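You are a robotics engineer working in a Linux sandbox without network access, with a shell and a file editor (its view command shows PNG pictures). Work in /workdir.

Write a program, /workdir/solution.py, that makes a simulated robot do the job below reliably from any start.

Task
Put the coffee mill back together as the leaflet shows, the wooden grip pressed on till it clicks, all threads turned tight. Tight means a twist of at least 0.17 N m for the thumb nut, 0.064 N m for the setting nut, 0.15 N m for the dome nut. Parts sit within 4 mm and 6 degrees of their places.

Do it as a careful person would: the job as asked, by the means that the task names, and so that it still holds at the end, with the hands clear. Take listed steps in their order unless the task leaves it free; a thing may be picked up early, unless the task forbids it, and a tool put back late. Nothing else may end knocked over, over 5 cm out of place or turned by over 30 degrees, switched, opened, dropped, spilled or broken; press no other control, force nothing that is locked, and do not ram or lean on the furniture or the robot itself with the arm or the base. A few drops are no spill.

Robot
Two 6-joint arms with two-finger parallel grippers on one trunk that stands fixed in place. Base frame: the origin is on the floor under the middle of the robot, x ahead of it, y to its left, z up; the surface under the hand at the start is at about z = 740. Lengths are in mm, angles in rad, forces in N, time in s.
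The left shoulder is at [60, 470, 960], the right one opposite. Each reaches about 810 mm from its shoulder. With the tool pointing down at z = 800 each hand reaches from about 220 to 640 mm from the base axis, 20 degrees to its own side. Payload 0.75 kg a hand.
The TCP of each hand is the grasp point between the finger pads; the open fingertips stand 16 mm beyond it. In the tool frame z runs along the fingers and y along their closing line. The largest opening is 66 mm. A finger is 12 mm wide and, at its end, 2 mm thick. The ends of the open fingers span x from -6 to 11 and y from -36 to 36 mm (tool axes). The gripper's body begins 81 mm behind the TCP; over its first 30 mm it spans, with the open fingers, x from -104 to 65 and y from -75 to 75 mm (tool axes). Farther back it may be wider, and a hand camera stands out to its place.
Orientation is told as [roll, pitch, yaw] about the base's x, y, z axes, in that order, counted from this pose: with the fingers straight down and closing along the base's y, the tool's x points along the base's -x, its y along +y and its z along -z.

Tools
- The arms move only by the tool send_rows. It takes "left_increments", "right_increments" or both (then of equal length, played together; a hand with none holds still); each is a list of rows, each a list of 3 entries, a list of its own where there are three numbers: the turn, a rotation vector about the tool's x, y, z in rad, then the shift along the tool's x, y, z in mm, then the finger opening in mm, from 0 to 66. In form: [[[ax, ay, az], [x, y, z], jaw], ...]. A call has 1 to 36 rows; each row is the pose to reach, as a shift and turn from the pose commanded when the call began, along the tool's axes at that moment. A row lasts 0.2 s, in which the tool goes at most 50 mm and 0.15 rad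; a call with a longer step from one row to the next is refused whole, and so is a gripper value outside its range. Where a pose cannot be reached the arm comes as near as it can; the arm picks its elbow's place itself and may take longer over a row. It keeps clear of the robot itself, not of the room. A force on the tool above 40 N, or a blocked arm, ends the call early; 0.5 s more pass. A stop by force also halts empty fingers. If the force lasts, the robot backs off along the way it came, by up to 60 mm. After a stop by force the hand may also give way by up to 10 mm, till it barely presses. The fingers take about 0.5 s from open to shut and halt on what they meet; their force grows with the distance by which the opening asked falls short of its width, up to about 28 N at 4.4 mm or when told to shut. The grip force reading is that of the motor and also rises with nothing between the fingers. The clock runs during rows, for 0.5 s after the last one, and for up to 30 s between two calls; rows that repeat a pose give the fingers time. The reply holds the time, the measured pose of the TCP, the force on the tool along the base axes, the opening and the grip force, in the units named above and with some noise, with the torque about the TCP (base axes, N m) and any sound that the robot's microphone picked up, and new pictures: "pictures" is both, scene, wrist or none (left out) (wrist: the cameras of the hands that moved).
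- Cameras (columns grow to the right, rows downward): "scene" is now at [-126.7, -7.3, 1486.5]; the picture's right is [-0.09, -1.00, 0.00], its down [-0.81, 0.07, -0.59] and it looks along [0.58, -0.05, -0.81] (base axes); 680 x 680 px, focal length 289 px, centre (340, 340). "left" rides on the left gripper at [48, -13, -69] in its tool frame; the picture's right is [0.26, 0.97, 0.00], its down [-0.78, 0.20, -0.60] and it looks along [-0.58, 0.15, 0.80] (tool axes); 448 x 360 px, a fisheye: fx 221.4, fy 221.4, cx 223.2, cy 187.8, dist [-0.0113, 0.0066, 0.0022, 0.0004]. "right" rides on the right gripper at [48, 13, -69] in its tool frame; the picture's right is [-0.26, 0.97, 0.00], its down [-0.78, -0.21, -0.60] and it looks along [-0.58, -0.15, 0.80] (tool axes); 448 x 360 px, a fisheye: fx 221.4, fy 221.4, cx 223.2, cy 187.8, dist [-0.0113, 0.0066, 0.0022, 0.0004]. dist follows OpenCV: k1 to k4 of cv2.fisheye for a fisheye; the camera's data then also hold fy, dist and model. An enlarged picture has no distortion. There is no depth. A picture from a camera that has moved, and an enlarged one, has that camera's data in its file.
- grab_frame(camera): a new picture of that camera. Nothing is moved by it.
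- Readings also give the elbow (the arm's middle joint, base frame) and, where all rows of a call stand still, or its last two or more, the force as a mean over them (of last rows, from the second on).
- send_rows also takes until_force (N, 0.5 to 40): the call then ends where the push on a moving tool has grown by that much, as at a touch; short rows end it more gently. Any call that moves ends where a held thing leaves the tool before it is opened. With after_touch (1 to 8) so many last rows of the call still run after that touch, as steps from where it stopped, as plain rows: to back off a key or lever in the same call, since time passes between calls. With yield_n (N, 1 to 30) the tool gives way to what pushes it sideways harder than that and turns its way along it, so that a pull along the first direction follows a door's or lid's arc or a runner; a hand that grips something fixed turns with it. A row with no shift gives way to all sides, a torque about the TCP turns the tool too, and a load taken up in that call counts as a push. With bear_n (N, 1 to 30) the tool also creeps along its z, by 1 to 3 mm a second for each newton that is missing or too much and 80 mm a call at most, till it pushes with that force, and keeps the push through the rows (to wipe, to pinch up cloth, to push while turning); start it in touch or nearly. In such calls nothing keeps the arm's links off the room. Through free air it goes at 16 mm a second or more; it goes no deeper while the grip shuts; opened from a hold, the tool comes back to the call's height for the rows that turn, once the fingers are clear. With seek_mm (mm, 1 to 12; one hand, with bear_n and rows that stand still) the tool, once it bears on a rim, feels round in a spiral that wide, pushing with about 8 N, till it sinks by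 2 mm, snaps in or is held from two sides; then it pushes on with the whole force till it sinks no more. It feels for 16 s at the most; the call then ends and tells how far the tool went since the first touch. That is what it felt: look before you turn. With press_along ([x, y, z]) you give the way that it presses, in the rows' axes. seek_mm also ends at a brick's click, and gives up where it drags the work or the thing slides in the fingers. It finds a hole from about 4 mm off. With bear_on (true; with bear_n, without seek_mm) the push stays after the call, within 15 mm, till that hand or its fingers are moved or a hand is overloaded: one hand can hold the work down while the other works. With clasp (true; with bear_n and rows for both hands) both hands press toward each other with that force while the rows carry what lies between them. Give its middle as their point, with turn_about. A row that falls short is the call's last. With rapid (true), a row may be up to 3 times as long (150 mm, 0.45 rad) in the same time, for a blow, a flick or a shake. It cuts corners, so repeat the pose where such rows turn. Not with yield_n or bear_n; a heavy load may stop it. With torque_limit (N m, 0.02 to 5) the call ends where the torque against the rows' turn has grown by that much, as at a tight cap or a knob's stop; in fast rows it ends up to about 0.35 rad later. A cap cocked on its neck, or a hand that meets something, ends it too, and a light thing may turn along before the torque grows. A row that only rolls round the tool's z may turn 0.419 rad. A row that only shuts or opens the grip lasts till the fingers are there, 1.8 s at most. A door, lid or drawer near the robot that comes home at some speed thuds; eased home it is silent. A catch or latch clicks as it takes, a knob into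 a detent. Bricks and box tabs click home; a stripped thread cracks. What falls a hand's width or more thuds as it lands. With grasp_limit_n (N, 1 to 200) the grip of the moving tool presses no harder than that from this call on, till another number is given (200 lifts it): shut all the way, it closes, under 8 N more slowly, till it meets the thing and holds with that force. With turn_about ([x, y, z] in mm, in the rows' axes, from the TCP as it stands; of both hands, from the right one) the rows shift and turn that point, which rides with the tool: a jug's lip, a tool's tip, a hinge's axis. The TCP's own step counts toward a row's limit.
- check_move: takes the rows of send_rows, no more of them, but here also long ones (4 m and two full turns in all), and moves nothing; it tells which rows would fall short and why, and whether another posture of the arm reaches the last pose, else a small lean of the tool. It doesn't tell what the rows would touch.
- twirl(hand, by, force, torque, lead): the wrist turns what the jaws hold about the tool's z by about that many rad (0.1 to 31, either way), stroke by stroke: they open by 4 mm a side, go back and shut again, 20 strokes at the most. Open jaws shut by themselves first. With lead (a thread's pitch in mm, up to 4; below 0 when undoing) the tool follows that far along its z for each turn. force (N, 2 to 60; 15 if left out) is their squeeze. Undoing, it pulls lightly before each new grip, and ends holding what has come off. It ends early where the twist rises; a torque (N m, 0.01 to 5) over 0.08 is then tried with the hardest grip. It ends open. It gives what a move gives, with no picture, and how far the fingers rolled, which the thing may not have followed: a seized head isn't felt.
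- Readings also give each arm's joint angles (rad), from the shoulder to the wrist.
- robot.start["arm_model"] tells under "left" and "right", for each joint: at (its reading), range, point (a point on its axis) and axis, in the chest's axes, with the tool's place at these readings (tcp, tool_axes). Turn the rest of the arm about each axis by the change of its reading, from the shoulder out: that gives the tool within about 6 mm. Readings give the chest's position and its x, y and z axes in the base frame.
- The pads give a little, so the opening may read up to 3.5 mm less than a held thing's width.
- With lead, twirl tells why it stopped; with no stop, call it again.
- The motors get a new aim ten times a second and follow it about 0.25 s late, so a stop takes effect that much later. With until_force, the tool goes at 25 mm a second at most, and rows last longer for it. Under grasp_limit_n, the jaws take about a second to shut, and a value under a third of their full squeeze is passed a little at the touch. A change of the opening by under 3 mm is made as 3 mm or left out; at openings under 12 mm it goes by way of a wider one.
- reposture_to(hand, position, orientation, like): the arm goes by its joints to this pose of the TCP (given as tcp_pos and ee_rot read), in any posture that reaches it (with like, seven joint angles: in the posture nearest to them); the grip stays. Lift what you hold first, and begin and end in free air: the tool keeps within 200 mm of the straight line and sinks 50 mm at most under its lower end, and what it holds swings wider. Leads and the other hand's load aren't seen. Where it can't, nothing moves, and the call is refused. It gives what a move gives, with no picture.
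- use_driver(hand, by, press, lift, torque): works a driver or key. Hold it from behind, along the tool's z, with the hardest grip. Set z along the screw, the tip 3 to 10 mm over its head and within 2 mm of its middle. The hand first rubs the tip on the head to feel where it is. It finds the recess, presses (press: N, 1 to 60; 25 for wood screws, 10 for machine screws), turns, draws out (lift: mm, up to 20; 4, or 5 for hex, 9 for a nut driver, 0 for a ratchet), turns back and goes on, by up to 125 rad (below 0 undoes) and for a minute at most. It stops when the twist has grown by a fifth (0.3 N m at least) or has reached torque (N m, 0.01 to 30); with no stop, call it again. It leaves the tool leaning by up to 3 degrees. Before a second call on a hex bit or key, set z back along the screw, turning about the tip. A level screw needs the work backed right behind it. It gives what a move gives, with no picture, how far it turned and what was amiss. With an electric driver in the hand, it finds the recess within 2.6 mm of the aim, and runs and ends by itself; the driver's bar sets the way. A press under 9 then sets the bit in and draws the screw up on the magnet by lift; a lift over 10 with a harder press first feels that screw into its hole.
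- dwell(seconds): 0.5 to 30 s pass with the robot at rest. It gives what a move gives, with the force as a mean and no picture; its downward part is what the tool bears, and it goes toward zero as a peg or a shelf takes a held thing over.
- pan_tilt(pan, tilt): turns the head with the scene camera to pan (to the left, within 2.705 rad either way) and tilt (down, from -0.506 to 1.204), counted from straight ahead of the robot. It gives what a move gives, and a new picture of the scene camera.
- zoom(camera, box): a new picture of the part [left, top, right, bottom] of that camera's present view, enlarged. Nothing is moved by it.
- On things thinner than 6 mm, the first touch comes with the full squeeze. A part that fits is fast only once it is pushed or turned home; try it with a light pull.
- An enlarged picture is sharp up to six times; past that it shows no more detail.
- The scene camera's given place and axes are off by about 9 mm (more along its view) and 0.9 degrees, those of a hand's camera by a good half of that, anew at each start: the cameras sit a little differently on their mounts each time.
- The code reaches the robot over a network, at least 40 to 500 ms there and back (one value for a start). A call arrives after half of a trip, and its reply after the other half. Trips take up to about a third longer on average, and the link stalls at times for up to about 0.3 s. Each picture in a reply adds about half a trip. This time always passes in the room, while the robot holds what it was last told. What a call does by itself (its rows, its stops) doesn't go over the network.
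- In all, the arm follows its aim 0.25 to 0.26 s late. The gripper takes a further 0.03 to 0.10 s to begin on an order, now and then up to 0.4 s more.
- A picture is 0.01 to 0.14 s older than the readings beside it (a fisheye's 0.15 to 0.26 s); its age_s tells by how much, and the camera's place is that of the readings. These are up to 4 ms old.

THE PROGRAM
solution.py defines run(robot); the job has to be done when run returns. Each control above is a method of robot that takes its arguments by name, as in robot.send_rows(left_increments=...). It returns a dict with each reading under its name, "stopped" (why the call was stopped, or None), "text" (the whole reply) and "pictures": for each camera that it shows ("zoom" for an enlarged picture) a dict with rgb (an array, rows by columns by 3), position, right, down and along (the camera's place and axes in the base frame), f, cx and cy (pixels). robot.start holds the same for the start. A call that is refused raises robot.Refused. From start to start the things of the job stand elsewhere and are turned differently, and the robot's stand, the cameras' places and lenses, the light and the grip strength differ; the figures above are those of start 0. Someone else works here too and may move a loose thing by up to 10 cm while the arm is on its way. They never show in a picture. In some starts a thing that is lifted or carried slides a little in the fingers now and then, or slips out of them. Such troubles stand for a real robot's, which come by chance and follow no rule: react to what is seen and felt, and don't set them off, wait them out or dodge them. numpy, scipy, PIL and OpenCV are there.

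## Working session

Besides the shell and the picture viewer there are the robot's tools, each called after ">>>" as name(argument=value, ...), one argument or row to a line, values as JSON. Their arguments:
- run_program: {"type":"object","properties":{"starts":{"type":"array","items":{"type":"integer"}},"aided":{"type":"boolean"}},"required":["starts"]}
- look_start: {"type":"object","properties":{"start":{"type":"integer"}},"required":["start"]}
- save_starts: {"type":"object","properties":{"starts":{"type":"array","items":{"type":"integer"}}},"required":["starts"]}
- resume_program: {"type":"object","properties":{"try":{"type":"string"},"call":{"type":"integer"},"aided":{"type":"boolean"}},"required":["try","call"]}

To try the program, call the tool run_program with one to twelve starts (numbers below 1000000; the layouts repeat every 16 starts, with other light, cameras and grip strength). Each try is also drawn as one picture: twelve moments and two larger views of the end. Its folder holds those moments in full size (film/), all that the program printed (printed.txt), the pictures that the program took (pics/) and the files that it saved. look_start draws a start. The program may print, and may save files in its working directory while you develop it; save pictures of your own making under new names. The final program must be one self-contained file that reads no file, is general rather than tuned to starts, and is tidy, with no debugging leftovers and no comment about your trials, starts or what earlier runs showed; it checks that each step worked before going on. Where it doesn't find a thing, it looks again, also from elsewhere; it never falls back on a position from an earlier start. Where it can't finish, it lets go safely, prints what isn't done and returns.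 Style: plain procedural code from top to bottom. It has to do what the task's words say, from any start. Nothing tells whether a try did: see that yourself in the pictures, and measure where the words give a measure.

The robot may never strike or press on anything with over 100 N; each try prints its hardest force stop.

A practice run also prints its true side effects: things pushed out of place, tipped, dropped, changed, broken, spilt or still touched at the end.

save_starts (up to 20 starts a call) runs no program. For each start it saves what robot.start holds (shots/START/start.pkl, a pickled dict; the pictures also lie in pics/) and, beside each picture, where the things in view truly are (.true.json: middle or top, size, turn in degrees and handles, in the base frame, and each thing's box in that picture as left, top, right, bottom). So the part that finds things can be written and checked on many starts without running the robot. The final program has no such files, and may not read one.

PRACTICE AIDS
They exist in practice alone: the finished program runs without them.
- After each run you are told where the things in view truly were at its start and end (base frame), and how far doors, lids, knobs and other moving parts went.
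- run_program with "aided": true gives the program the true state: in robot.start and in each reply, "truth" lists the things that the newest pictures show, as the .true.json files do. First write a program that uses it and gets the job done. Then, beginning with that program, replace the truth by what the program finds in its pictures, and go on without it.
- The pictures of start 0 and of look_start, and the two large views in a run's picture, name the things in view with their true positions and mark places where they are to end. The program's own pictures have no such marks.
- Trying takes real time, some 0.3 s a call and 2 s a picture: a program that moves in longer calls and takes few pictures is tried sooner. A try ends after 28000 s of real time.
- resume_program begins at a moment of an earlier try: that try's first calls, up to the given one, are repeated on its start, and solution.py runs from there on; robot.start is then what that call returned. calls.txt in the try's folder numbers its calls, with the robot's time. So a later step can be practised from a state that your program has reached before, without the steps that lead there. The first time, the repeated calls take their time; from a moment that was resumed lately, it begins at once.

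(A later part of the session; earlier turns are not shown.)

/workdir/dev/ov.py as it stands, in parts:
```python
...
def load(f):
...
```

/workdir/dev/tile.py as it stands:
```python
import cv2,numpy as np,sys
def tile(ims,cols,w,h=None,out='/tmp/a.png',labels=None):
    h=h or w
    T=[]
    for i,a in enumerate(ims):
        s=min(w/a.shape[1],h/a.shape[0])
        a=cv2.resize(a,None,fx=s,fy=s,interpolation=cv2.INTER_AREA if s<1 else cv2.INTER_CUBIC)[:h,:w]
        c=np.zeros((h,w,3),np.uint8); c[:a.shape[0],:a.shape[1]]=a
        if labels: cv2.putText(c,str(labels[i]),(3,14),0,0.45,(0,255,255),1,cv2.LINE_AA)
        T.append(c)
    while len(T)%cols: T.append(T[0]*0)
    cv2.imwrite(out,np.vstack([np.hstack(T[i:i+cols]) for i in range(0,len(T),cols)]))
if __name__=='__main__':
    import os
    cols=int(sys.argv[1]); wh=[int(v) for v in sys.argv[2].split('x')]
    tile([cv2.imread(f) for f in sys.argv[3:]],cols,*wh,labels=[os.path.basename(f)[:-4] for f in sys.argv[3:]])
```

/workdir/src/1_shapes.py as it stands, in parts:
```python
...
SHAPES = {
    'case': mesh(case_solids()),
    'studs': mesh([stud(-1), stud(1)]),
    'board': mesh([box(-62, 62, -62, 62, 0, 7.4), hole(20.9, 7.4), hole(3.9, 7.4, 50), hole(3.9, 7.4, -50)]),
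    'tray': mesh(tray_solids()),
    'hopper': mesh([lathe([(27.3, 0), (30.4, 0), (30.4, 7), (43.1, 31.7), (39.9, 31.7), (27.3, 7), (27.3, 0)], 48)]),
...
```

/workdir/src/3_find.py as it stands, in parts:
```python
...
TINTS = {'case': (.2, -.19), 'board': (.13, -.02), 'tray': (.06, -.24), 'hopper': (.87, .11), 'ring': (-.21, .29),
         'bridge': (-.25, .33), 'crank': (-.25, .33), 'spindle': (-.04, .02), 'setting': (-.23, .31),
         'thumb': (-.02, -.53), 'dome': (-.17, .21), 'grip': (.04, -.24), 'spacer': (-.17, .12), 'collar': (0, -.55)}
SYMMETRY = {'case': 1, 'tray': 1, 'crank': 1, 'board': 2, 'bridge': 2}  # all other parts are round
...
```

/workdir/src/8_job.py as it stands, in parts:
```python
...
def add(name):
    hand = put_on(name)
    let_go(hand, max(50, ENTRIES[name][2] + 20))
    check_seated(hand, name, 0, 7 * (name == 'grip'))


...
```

```bash
cd /workdir; cat dev/lib.py; cat dev/ov.py; ls runs/050_start37/pics | tail -14 | grep png | tr '\n' ' '; ls runs/050_start22/pics | grep png | sed -n '60,75p' | tr '\n' ' '
```

```text
import glob,pickle,time,sys
for _f in sorted(glob.glob('/workdir/src/[0-8]*.py')): exec(compile(open(_f).read(),_f,'exec'))
np.set_printoptions(precision=2,suppress=True,linewidth=200)
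NAMES={'mill case':'case','grounds tray':'tray','top board':'board','burr ring':'ring','burr spindle':'spindle','red hopper':'hopper','iron bridge':'bridge','white spacer':'spacer','mill crank':'crank','brass collar':'collar','thumb nut':'thumb','setting nut':'setting','dome nut':'dome','wooden grip':'grip'}
def from_truth(truth):
    B={}
    for t in truth:
        if t['name'] not in NAMES: continue
        k=NAMES[t['name']]; T=flat(*t['centre'][:2],t['foot_top_z'][0],t['yaw']+90)
        if k=='crank': T=T@flat(0,39,0)
        B[k+' 2' if k in B else k]=T
    return B
def drawn(view,pieces,scale=1,gamma=.7):
    im=cv2.resize((255*(view['rgb'][:,:,::-1]/255.)**gamma).astype('uint8'),None,fx=scale,fy=scale,interpolation=cv2.INTER_CUBIC)
    for i,(P,_) in enumerate(outline(view,pieces,4)):
        for u in (pixel(view,P)+.5)*scale-.5: im[int(round(u[1])),int(round(u[0]))]=[(0,255,0),(255,255,0),(255,0,255),(0,255,255)][i%4]
    return im
def state(run,n):
    S=pickle.load(open(f'/workdir/runs/{run}/state{n}.pkl','rb')); THINGS.clear(); THINGS.update(S['THINGS']); BUILT[:]=S['BUILT']; WORK.update(S['WORK']); SCENE.update(S['SCENE']); ROBOT['now']=S['now']
    for h in ARMS: ARMS[h].update(S['ARMS'][h])
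"""ov.py run_glob pattern... : overlays of the saved fits -> /tmp/a.png"""
exec(open('/workdir/dev/lib.py').read())
import os
sys.path.insert(0,'/workdir/dev')
from tile import tile
MESH={**SHAPES,**{f'F{s}':FINGERS[s] for s in FINGERS},**{f'T{s}':FINGERTIPS[s] for s in FINGERS}}
PN={}
def load(f):
    d=pickle.load(open(f,'rb')); un=lambda L:[(MESH[k],o) for k,o in L]
    R=os.path.dirname(f)
    if R not in PN:
        N=[n for n,c,r in pickle.load(open(R+'/calls.pkl','rb')) if c in('zoom','grab_frame','pan_tilt')]
        PN[R]=dict(zip(N[::-1],sorted(glob.glob(R+'/pics/*.png'),key=lambda a:-int(os.path.basename(a).split('_')[0]))))
    png=PN[R][d['n']]
    pic=dict(rgb=cv2.imread(png)[:,:,::-1].copy(),f=d['f'],cx=d['centre'][0]+.5,cy=d['centre'][1]+.5,dist=d['dist'])
    return view_of(pic,piece(d['rig']),d['mount'],un(d['screens'])),[dict(t,shapes=un(t['shapes'])) for t in d['pieces']],d
def restore(d):
    S=pickle.loads(d['before']); THINGS.clear(); THINGS.update(S['THINGS']); BUILT[:]=S['BUILT']; WORK.update(S['WORK']); SCENE.update(S['SCENE']); ROBOT['now']=S['now']
    for h in ARMS: ARMS[h].update(S['ARMS'][h])
if __name__=='__main__':
    F=[f for a in sys.argv[1:] if ':' in a for f in sorted(glob.glob('/workdir/runs/%s/v*%s*.pkl'%tuple(a.split(':'))))]
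    ims=[]
    for f in F:
        v,P,d=load(f); ims.append(drawn(v,P) if 'raw' not in sys.argv else (255*(v['rgb'][:,:,::-1]/255.)**.7).astype('uint8'))
    print(ims[0].shape,len(F)); n=len(F); tile(ims,min(n,3) if n<7 else 4,448 if n<7 else 380,labels=[f.split('/')[-2][:3]+'/'+f.split('start')[1][:-4] for f in F])
466_zoom.png 467_zoom.png 468_zoom.png 469_zoom.png 476_zoom.png 484_zoom.png 491_zoom.png 413_zoom.png 414_zoom.png 430_zoom.png 432_zoom.png 446_zoom.png 447_zoom.png 528_zoom.png 532_zoom.png 551_zoom.png 552_zoom.png 553_zoom.png 554_zoom.png 556_zoom.png 570_zoom.png 571_zoom.png 595_zoom.png 
```

```bash
cd /workdir; cat src/2_vision.py; sed -n 1,99p src/1_shapes.py | grep -v "^$"
```

```text
# ---------------------------------------------------------------- edges in pictures

def piece(pose, shapes=(), spread=(0, 0, 0, 0, 0, 0)):
    """Something rigid for fit() to move: shapes is a list of (mesh, pose in the piece), spread is in mm and degrees."""
    return dict(pose=pose, guess=pose, shapes=list(shapes), spread=np.r_[spread[:3], np.radians(spread[3:])] + 1e-6,
                score=0.0, seen=0)


def camera_of(picture):
    axes = np.array([picture['right'], picture['down'], picture['along']]).T
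    return frame(picture['position'], Rotation.from_matrix(axes).as_matrix())


def view_of(picture, rig, mount, screens=()):
    """A picture with its gradients. The camera sits at mount on the piece rig; screens on the rig block the sight."""
    smooth = cv2.GaussianBlur(picture['rgb'].astype(np.float32), (0, 0), .9)
    level = cv2.blur(cv2.blur(smooth, (21, 21)), (21, 21)) + 25
    return dict(rgb=picture['rgb'], f=picture['f'], centre=np.array([picture['cx'], picture['cy']]) - .5,
                dist=picture.get('dist'), size=np.array(picture['rgb'].shape[1::-1]), rig=rig, mount=mount,
                screens=screens, dx=cv2.Sobel(smooth, cv2.CV_32F, 1, 0, scale=1 / 8) / level,
                dy=cv2.Sobel(smooth, cv2.CV_32F, 0, 1, scale=1 / 8) / level)


def eye(view):
    return view['rig']['pose'] @ view['mount']


def pixel(view, points):
    """Where points, given in the camera's frame, show in the picture."""
    if view['dist'] is None:
        return view['f'] * points[..., :2] / np.maximum(points[..., 2:], 1e-3) + view['centre']
    radius = np.hypot(points[..., 0], points[..., 1]) + 1e-9
    angle = np.arctan2(radius, points[..., 2])
    bent = angle * np.polyval([*view['dist'][::-1], 1], angle * angle)
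    return view['f'] * (bent / radius)[..., None] * points[..., :2] + view['centre']


def in_picture(view, points):
    at = pixel(view, points)
    return (at > 4).all(-1) & (at < view['size'] - 5).all(-1) & (unit(points)[..., 2] > .5)


def outline(view, pieces, spacing=4, crop=True):
    """For each piece the points on its visible edges and the edges' directions there, in the camera's frame."""
    to_camera = inv(eye(view))
    fronts, points, ways, owners = [], [], [], []
    for number, thing in enumerate([*pieces, piece(view['rig']['pose'], view['screens'])]):
        for shape, offset in thing['shapes']:
            pose = to_camera @ thing['pose'] @ offset
            corners, edges = apply(pose, shape['corners']), shape['edges']
            facing = ((shape['normals'] @ pose[:3, :3].T) * corners[shape['faces'][:, 0]]).sum(1) < 0
            fronts.append(corners[shape['faces'][facing]])
            if thing['spread'].max() < 1e-3:
                continue
            one, other = facing[edges[:, 2]], facing[edges[:, 3]]
            a, b = corners[edges[(one != other) | (shape['sharp'] & one), :2].T]
            lengths = norm(unit(a) - unit(b), axis=1) * view['f']
            ends = np.r_[0, np.cumsum(lengths)]
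            along = np.arange(spacing / 2, ends[-1], spacing)
            i = np.searchsorted(ends, along) - 1
            points.append(a[i] + ((along - ends[i]) / lengths[i])[:, None] * (b - a)[i])
            ways.append(unit(b - a)[i])
            owners.append(np.full(len(i), number))
    points, ways, owners = np.vstack(points), np.vstack(ways), np.concatenate(owners)
    shown = in_picture(view, points) | (not crop)
    rays = unit(points)
    ahead = (points - .7 * rays).astype(np.float32)
    for triangles in fronts:
        triangles = triangles[np.abs(np.linalg.det(triangles)) > 1e-3]
        if len(triangles):
            cone = unit(triangles.reshape(-1, 3))
            near = np.flatnonzero(shown & (rays @ cone.mean(0) >= (cone @ cone.mean(0)).min()))
            a, b, c = ahead[near] @ np.ascontiguousarray(inv(triangles).T, np.float32)
            shown[near[((a > 0) & (b > 0) & (c > 0) & (a + b + c > 1)).any(1)]] = False
    return [(points[shown & (owners == n)], ways[shown & (owners == n)]) for n in range(len(pieces))]


def edge_normals(view, points, ways):
    return unit(pixel(view, points + .01 * ways) - pixel(view, points))[:, ::-1] * [1, -1]


def nearby_edges(view, at, normals, reach):
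    """Distances to the three strongest edges that cross each normal, and their weights."""
    steps = np.arange(-reach - 1, reach + 1.01, .5)
    tangents = normals[:, ::-1] * [1, -1]
    across = along = 0
    for aside in (-1.5, 0, 1.5):
        spots = ((at + aside * tangents)[:, None] + steps[:, None] * normals[:, None]).astype(np.float32)
        dx, dy = (cv2.remap(view[key], spots, None, cv2.INTER_CUBIC) / 3 for key in ('dx', 'dy'))
        across = across + dx * normals[:, None, :1] + dy * normals[:, None, 1:]
        along = along + dx * tangents[:, None, :1] + dy * tangents[:, None, 1:]
    across, along = norm(across, axis=2), norm(along, axis=2)[:, 1:-1]
    before, here, after = across[:, :-2], across[:, 1:-1], across[:, 2:]
    weights = ((here > before) & (here >= after)) * here ** 2 / (here ** 2 + .04 ** 2 + 4 * along ** 2)
    distances = steps[1:-1] + .25 * (before - after) / np.minimum(before - 2 * here + after, -1e-9)
    best = np.argsort(-weights, axis=1)[:, :3]
    weights = np.take_along_axis(weights, best, 1)
    return np.take_along_axis(distances, best, 1) * (weights > .12), weights * (weights > .12)


def fit(views, pieces, reaches=(5, 3, 2)):
    """Moves the pieces and the cameras' rigs till the edges lie on those in the pictures, and scores each piece."""
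    movers = list({id(thing): thing for thing in [*pieces, *(view['rig'] for view in views)]}.values())
    columns = {id(thing): np.arange(6 * i, 6 * i + 6) for i, thing in enumerate(movers)}
    stiffness = np.concatenate([thing['spread'] for thing in movers]) ** -2.0
    for reach in reaches:
        blocks = []
        for view in views:
            camera, shown = eye(view), view.get('shows', pieces)
            for thing, (points, ways) in zip(shown, outline(view, shown)):
                if len(points):
                    at, normals, world = pixel(view, points), edge_normals(view, points, ways), apply(camera, points)
                    slope = np.stack([((pixel(view, points + .01 * axis) - at) * normals).sum(1) / .01
                                      for axis in camera[:3, :3]], 1)
                    slopes = np.hstack([slope, np.cross(world - thing['pose'][:3, 3], slope),
                                        -slope, -np.cross(world - view['rig']['pose'][:3, 3], slope)])
                    where = np.tile(np.r_[columns[id(thing)], columns[id(view['rig'])]], (len(points), 1))
                    found = nearby_edges(view, at, normals, reach * max(1, (view['f'] / 400) ** .5))
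                    blocks.append((slopes, where, *found))
        if not blocks:
            return
        slopes, where, distances, weights = map(np.vstack, zip(*blocks))
        jacobian = sparse.csr_matrix((slopes.ravel(), where.ravel(), 12 * np.arange(len(slopes) + 1)),
                                     (len(slopes), len(stiffness)))
        strayed = np.concatenate([change_to(thing['pose'], thing['guess']) for thing in movers])
        step = np.zeros(len(stiffness))
        for blur in np.geomspace(max(reach / 2, .7), max(reach / 6, .5), 6):
            belief = weights * np.exp(-.5 * ((distances - (jacobian @ step)[:, None]) / blur) ** 2)
            belief *= .25 / blur ** 2 / (belief.sum(1, keepdims=True) + .15)
            normal = (jacobian.T @ jacobian.multiply(belief.sum(1)[:, None])).toarray() + np.diag(stiffness)
            step = np.linalg.solve(normal, jacobian.T @ (belief * distances).sum(1) - stiffness * strayed)
        met = ((np.abs(distances - (jacobian @ step)[:, None]) < 1) & (weights > 0)).any(1)
        for thing in movers:
            own = (where[:, ::6] == columns[id(thing)][0]).any(1)
            thing['pose'] = nudged(thing['pose'], step[columns[id(thing)]])
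            thing['seen'], thing['score'] = own.sum(), met[own].sum() / (own.sum() + 5)


def edge_maps(view, blur):
    """How much each pixel looks like an edge of each of eight directions, compared with its surroundings."""
    if view.get('blur') != blur:
        xx, xy, yy = ((view[a] * view[b]).sum(2) for a, b in (('dx', 'dx'), ('dx', 'dy'), ('dy', 'dy')))
        maps = []
        for angle in np.arange(8) * np.pi / 8:
            c, s = float(np.cos(angle)), float(np.sin(angle))
            share = np.square((xx * c * c + 2 * xy * c * s + yy * s * s) / (xx + yy + 1e-9))
            fine = cv2.GaussianBlur(share * share * (xx + yy) / (xx + yy + .04 ** 2), (0, 0), blur)
            maps.append(np.pad((fine - cv2.blur(fine, (21, 21)))[1:-1, 1:-1], 1))
        view['maps'], view['blur'] = np.stack(maps), blur
    return view['maps']


def agreement(view, points, ways, shifts, turns=None, blur=1.5):
    """How well the edges match the picture after each shift (and turn); the poorer ones are given up early."""
    scores, alive = np.zeros(len(shifts)), np.arange(len(shifts))
    if len(points) < 8:
        return scores
    order = np.resize(np.random.default_rng(0).permutation(len(points)), 300)
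    normals = edge_normals(view, points, ways)
    direction = np.round(np.arctan2(normals[:, 1], normals[:, 0]) * 8 / np.pi).astype(int) % 8
    for some in np.split(order, [16, 70]):
        moved = points[some] if turns is None else points[some] @ turns[alive]
        at = np.clip(pixel(view, moved + shifts[alive, None]) + .5, 0, view['size'] - 1).astype(int)
        scores[alive] += edge_maps(view, blur)[direction[some], at[..., 1], at[..., 0]].sum(1) / len(order)
        alive = alive[np.argsort(-scores[alive])[:len(alive) // 10 + 30]]
    return scores


def slide(view, thing, others, shifts, turns=((0, 0, 0),)):
    """Gives the piece the best of the shifts and turns (degrees), as a start for fit()."""
    start, tries = thing['pose'], []
    for angles in np.radians(turns):
        thing['pose'] = nudged(start, np.r_[0, 0, 0, angles])
        scores = agreement(view, *outline(view, [thing, *others], 8)[0], shifts @ eye(view)[:3, :3], blur=2.2)
        tries.append((scores.max(), np.r_[shifts[scores.argmax()], angles]))
    score, change = max(tries, key=lambda entry: entry[0])
    thing['pose'] = nudged(start, change) if score > 0 else start


def swivel(view, pieces):
    """Turns the view's rig about the camera till the pieces roughly match the picture."""
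    points, ways = map(np.vstack, zip(*outline(view, pieces, 5)))
    turns = Rotation.from_rotvec(np.radians(grid(span(10, .7), span(10, .7), span(7, 1.75)))).as_matrix()
    best = turns[agreement(view, points, ways, np.zeros((len(turns), 3)), turns).argmax()]
    view['rig']['pose'] = eye(view) @ frame(axes=best) @ inv(view['mount'])
    view.update(maps=None, blur=None)


def silhouette(view, pieces):
    mask = np.zeros(view['rgb'].shape[:2], np.uint8)
    for thing in pieces:
        for shape, offset in thing['shapes']:
            corners = apply(inv(eye(view)) @ thing['pose'] @ offset, shape['corners'])
            if corners[:, 2].min() > 10:
                for triangle in np.round(pixel(view, corners)).astype(np.int32)[shape['faces']]:
                    cv2.fillConvexPoly(mask, triangle, 1)
    return mask


def tints(view):
    """Each pixel's colour beside the picture's usual one, which is the table's: logs of red/green and blue/green."""
    if 'tints' not in view:
        colour = np.log(cv2.blur(view['rgb'], (3, 3)) + np.float32(8))
        colour = colour[..., ::2] - colour[..., 1:2]
        view['tints'] = colour - np.median(colour[::8, ::8], (0, 1))
    return view['tints']


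"""Puts the coffee mill together as its leaflet shows.
The parts are found by fitting the edges of their shapes to the pictures. The same fits tell how the cameras sit and
how far the joints are off their readings. Lengths are in mm; a pose is a 4 x 4 matrix in the base frame.
"""
import cv2
import numpy as np
from numpy.linalg import inv, norm
from scipy import sparse
from scipy.optimize import least_squares
from scipy.spatial import ConvexHull, cKDTree
from scipy.spatial.transform import Rotation
TABLE = 740.0
# ---------------------------------------------------------------- poses
def turn(vector):
    return cv2.Rodrigues(np.array(vector, float))[0]
def frame(place=(0, 0, 0), axes=np.eye(3)):
    pose = np.eye(4)
    pose[:3, :3] = axes
    pose[:3, 3] = place
    return pose
def flat(x=0, y=0, z=0, yaw=0):
    """A level pose; yaw is in degrees."""
    return frame([x, y, z], turn([0, 0, np.radians(yaw)]))
def apply(pose, points):
    return np.asarray(points, float) @ pose[:3, :3].T + pose[:3, 3]
def unit(vectors):
    return vectors / (norm(vectors, axis=-1, keepdims=True) + 1e-12)
def raised(pose, height):
    return frame([0, 0, height]) @ pose
def nudged(pose, change):
    """The pose shifted by change[:3] and turned about its own origin by change[3:], both along the base axes."""
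    return frame(pose[:3, 3] + change[:3], turn(change[3:]) @ pose[:3, :3])
def change_to(goal, pose):
    return np.r_[goal[:3, 3] - pose[:3, 3], Rotation.from_matrix(goal[:3, :3] @ pose[:3, :3].T).as_rotvec()]
def yaw_of(pose):
    return np.degrees(np.arctan2(pose[1, 0], pose[0, 0]))
def tilt_of(pose):
    return np.degrees(np.arccos(np.clip(pose[2, 2], -1, 1)))
def aligned(pose, axis=(0, 0, 1)):
    """The pose turned the shortest way till its z lies along the axis."""
    across = np.cross(pose[:3, 2], axis)
    return nudged(pose, np.r_[0, 0, 0, unit(across) * np.arctan2(norm(across), pose[:3, 2] @ axis)])
def grid(*ranges):
    return np.array(np.meshgrid(*ranges, indexing='ij'), float).reshape(len(ranges), -1).T
def span(reach, step):
    return np.arange(-int(reach / step), int(reach / step) + 1) * step
def all_round(count, first=0):
    return first + np.arange(count) * 360 / count
# ---------------------------------------------------------------- shapes
def lathe(profile, sides=32, at=(0, 0)):
    """Corners and triangles of the solid that a list of (radius, height) sweeps."""
    angles = 2 * np.pi * np.arange(sides) / sides
    corners = [(at[0] + r * np.cos(a), at[1] + r * np.sin(a), z) for r, z in profile for a in angles]
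    faces = []
    for i in range(len(profile) - 1):
        for j in range(sides):
            a, b = i * sides + j, i * sides + (j + 1) % sides
            if profile[i][0]:
                faces.append((a, b, b + sides))
            if profile[i + 1][0]:
                faces.append((a, b + sides, a + sides))
    return np.array(corners), np.array(faces)
def hull(corners):
```

```bash
cd /workdir; cat dev/tile.py; cat > dev/pn.py <<'E'
import pickle,glob,os
def pn(run):
    R='/workdir/runs/'+run
    N=[n for n,c,r in pickle.load(open(R+'/calls.pkl','rb')) if c in('zoom','grab_frame','pan_tilt')]
    return dict(zip(N[::-1],sorted(glob.glob(R+'/pics/*.png'),key=lambda a:-int(os.path.basename(a).split('_')[0]))))
E
cd dev; python3 - <<'E'
from pn import *; import cv2; from tile import tile
L=[('050_start30',400),('050_start37',419),('050_start22',504),('050_start22',508),('050_start22',484),('050_start22',521)]
ims=[(255*(cv2.imread(pn(r)[n])/255.)**.7).astype('uint8') for r,n in L]; print([i.shape for i in ims])
tile(ims,3,480,labels=[f'{r}:{n}' for r,n in L])
E
```

```text
import cv2,numpy as np,sys
def tile(ims,cols,w,h=None,out='/tmp/a.png',labels=None):
    h=h or w
    T=[]
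    for i,a in enumerate(ims):
        s=min(w/a.shape[1],h/a.shape[0])
        a=cv2.resize(a,None,fx=s,fy=s,interpolation=cv2.INTER_AREA if s<1 else cv2.INTER_CUBIC)[:h,:w]
        c=np.zeros((h,w,3),np.uint8); c[:a.shape[0],:a.shape[1]]=a
        if labels: cv2.putText(c,str(labels[i]),(3,14),0,0.45,(0,255,255),1,cv2.LINE_AA)
        T.append(c)
    while len(T)%cols: T.append(T[0]*0)
    cv2.imwrite(out,np.vstack([np.hstack(T[i:i+cols]) for i in range(0,len(T),cols)]))
if __name__=='__main__':
    import os
    cols=int(sys.argv[1]); wh=[int(v) for v in sys.argv[2].split('x')]
    tile([cv2.imread(f) for f in sys.argv[3:]],cols,*wh,labels=[os.path.basename(f)[:-4] for f in sys.argv[3:]])
[(680, 680, 3), (680, 680, 3), (680, 680, 3), (448, 448, 3), (448, 448, 3), (448, 448, 3)]
```

View /tmp/a.png

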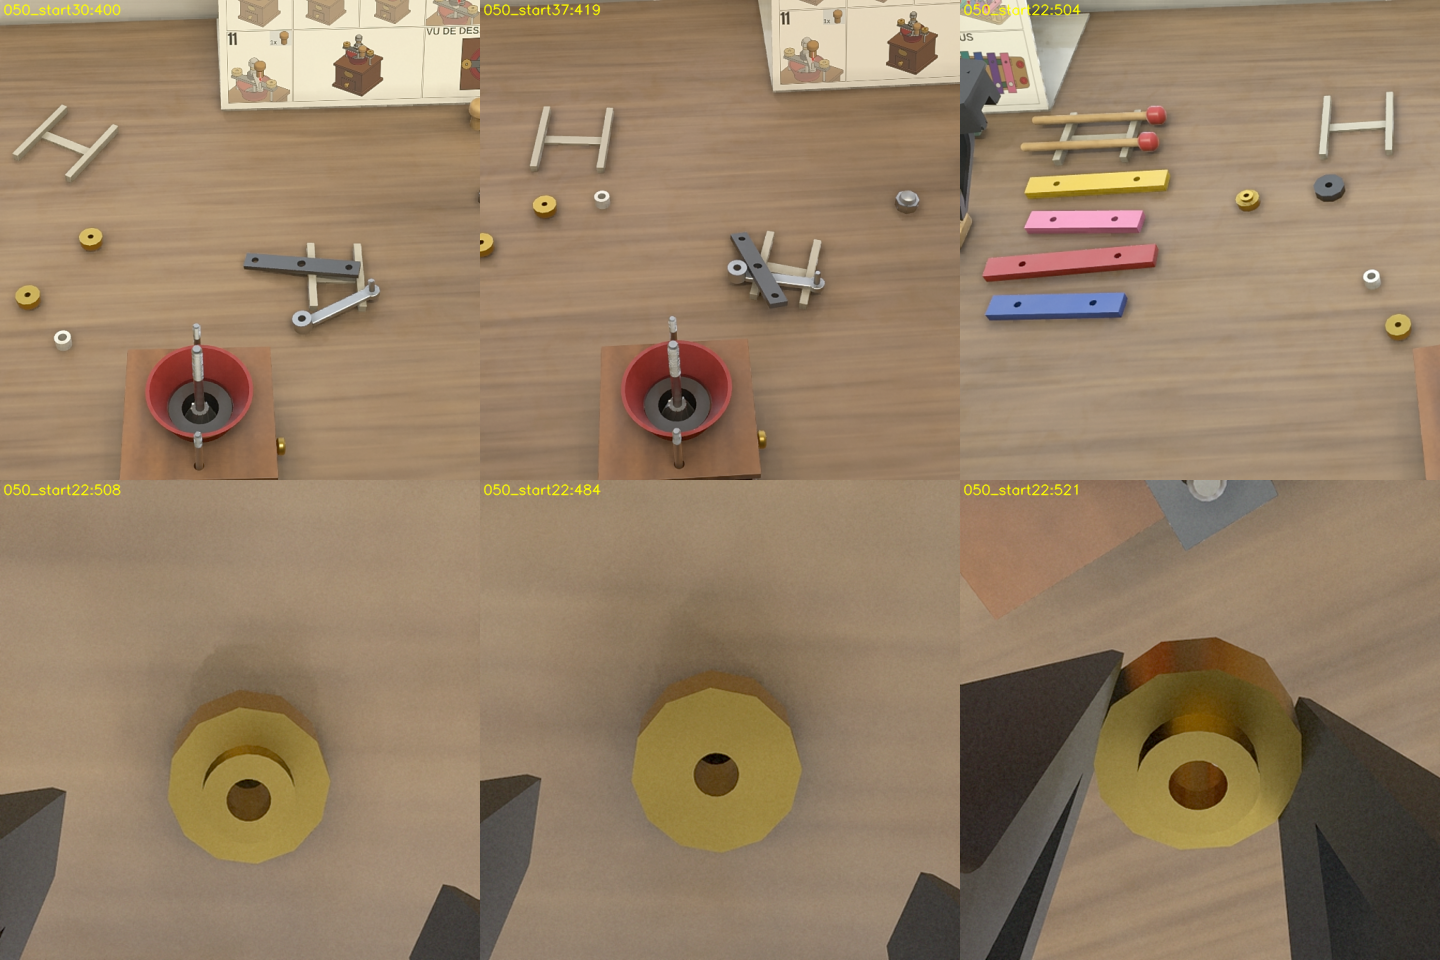

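```bash
cd /workdir/dev; python3 - <<'E'
from lib import *
import re,collections
S=collections.defaultdict(list); Ld=collections.defaultdict(list)
for f in glob.glob('/workdir/runs/0[45][089]_*/log.txt'):
    t=open(f).read()
    for m in re.finditer(r'locate \w+ True ([\d.]+)/(\d+) moved \[.*?\] (\w+).*/(\w+)$',t,re.M):
        if m[4] in '01': S[m[3]].append(float(m[1]))
    for m in re.finditer(r'\] load ([\d.]+)/(\d+) \[.*?\] (\w+)',t): Ld[m[3]].append(float(m[1]))
for k in S: print(k,len(S[k]),np.percentile(S[k],[0,10,50]),'load',np.percentile(Ld[k] or [0],[0,10,50]))
T=collections.defaultdict(list)
for f in glob.glob('/workdir/runs/049_*/log.txt'):
    for m in re.finditer(r"DROP (\w+).*'tilt': (\d+)",open(f).read()): T[m[1]].append(int(m[2]))
for k in TINTS:
    sh=SHAPES[k]; V=sh['corners']; a,b,c=V[sh['faces'].T]; vol=np.einsum('ij,ij->i',a,np.cross(b,c)); com=(vol[:,None]*(a+b+c)/4).sum(0)/vol.sum()
    H=ConvexHull(V); eq=np.unique(H.equations.round(3),axis=0); out=set()
    for e in eq:
        d=-(e[:3]@com+e[3]); p=com+d*e[:3]
        if (eq[:,:3]@p+eq[:,3]).max()<.03: out.add((round(np.degrees(np.arccos(-e[2]))),) if k not in SYMMETRY else tuple(e[:3].round(2).tolist()))
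    print(k,com.round(1),sorted(out),'seen',sorted(set(T[k])))
E
```

```text
tray 51 [0.76 0.8  0.86] load [0.45 0.84 0.85]
case 54 [0.58 0.62 0.68] load [0. 0. 0.]
board 32 [0.81 0.86 0.9 ] load [0.8  0.83 0.9 ]
ring 25 [0.93 0.94 0.96] load [0.93 0.95 0.96]
spindle 23 [0.56 0.74 0.8 ] load [0.77 0.81 0.88]
hopper 23 [0.93 0.94 0.97] load [0.89 0.92 0.94]
bridge 23 [0.81 0.87 0.96] load [0.84 0.85 0.92]
thumb 51 [0.91 0.93 0.96] load [0.82 0.85 0.96]
spacer 23 [0.94 0.95 0.96] load [0.87 0.87 0.9 ]
setting 19 [0.9  0.93 0.96] load [0.95 0.95 0.96]
crank 22 [0.68 0.7  0.8 ] load [0.38 0.52 0.78]
collar 20 [0.92 0.93 0.94] load [0.23 0.44 0.78]
dome 21 [0.79 0.83 0.88] load [0.85 0.87 0.91]
grip 16 [0.72 0.74 0.83] load [0.48 0.7  0.78]
case [ 1.6  0.  35.4] [(-1.0, -0.0, 0.1), (-0.74, -0.0, 0.68), (0.0, -1.0, 0.08), (-0.0, -0.0, -1.0), (0.0, 0.0, 1.0), (-0.0, 1.0, 0.08), (0.74, -0.0, 0.68), (1.0, 0.0, 0.1)] seen []
board [-0.  -0.   3.7] [(-1.0, -0.0, -0.0), (0.0, -1.0, 0.0), (-0.0, -0.0, -1.0), (0.0, 0.0, 1.0), (-0.0, 1.0, 0.0), (1.0, 0.0, 0.0)] seen [0, 7, 11]
tray [ 2.2 -0.  12. ] [(0.0, -1.0, -0.0), (0.0, 0.0, -1.0), (0.0, 1.0, 0.0), (0.02, 0.0, 1.0), (1.0, 0.0, 0.0)] seen []
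hopper [-0.   0.  17.1] [(0,), (68,), (180,)] seen [0, 172]
ring [-0.  -0.  14.8] [(0,), (73,), (180,)] seen [0, 73]
bridge [-0.   0.   2.9] [(-1.0, -0.0, -0.0), (0.0, -1.0, 0.0), (-0.0, -0.0, -1.0), (-0.0, -0.0, 1.0), (-0.0, 1.0, 0.0), (1.0, 0.0, 0.0)] seen [0, 163, 172, 180]
crank [ -0.  -32.8   4.9] [(-1.0, -0.02, 0.0), (-0.01, 0.08, 1.0), (0.0, 0.0, -1.0), (0.01, 0.08, 1.0), (1.0, -0.02, -0.0)] seen [0, 10, 90]
spindle [ 0.  0. 26.] [(0,), (96,), (180,)] seen [0, 96]
setting [-0.   0.   4.9] [(0,), (90,), (180,)] seen [0]
thumb [-0.   0.   7.9] [(0,), (90,), (180,)] seen [0]
dome [-0.  -0.   7.6] [(0,), (90,), (129,), (134,), (145,), (160,), (173,)] seen [0, 37, 90]
grip [-0.   0.  21.4] [(0,), (77,), (138,), (171,)] seen [0, 76, 78]
spacer [-0.  -0.   5.9] [(0,), (90,), (180,)] seen [0, 90]
collar [-0. -0.  4.] [(0,), (90,), (180,)] seen [0, 90]
```

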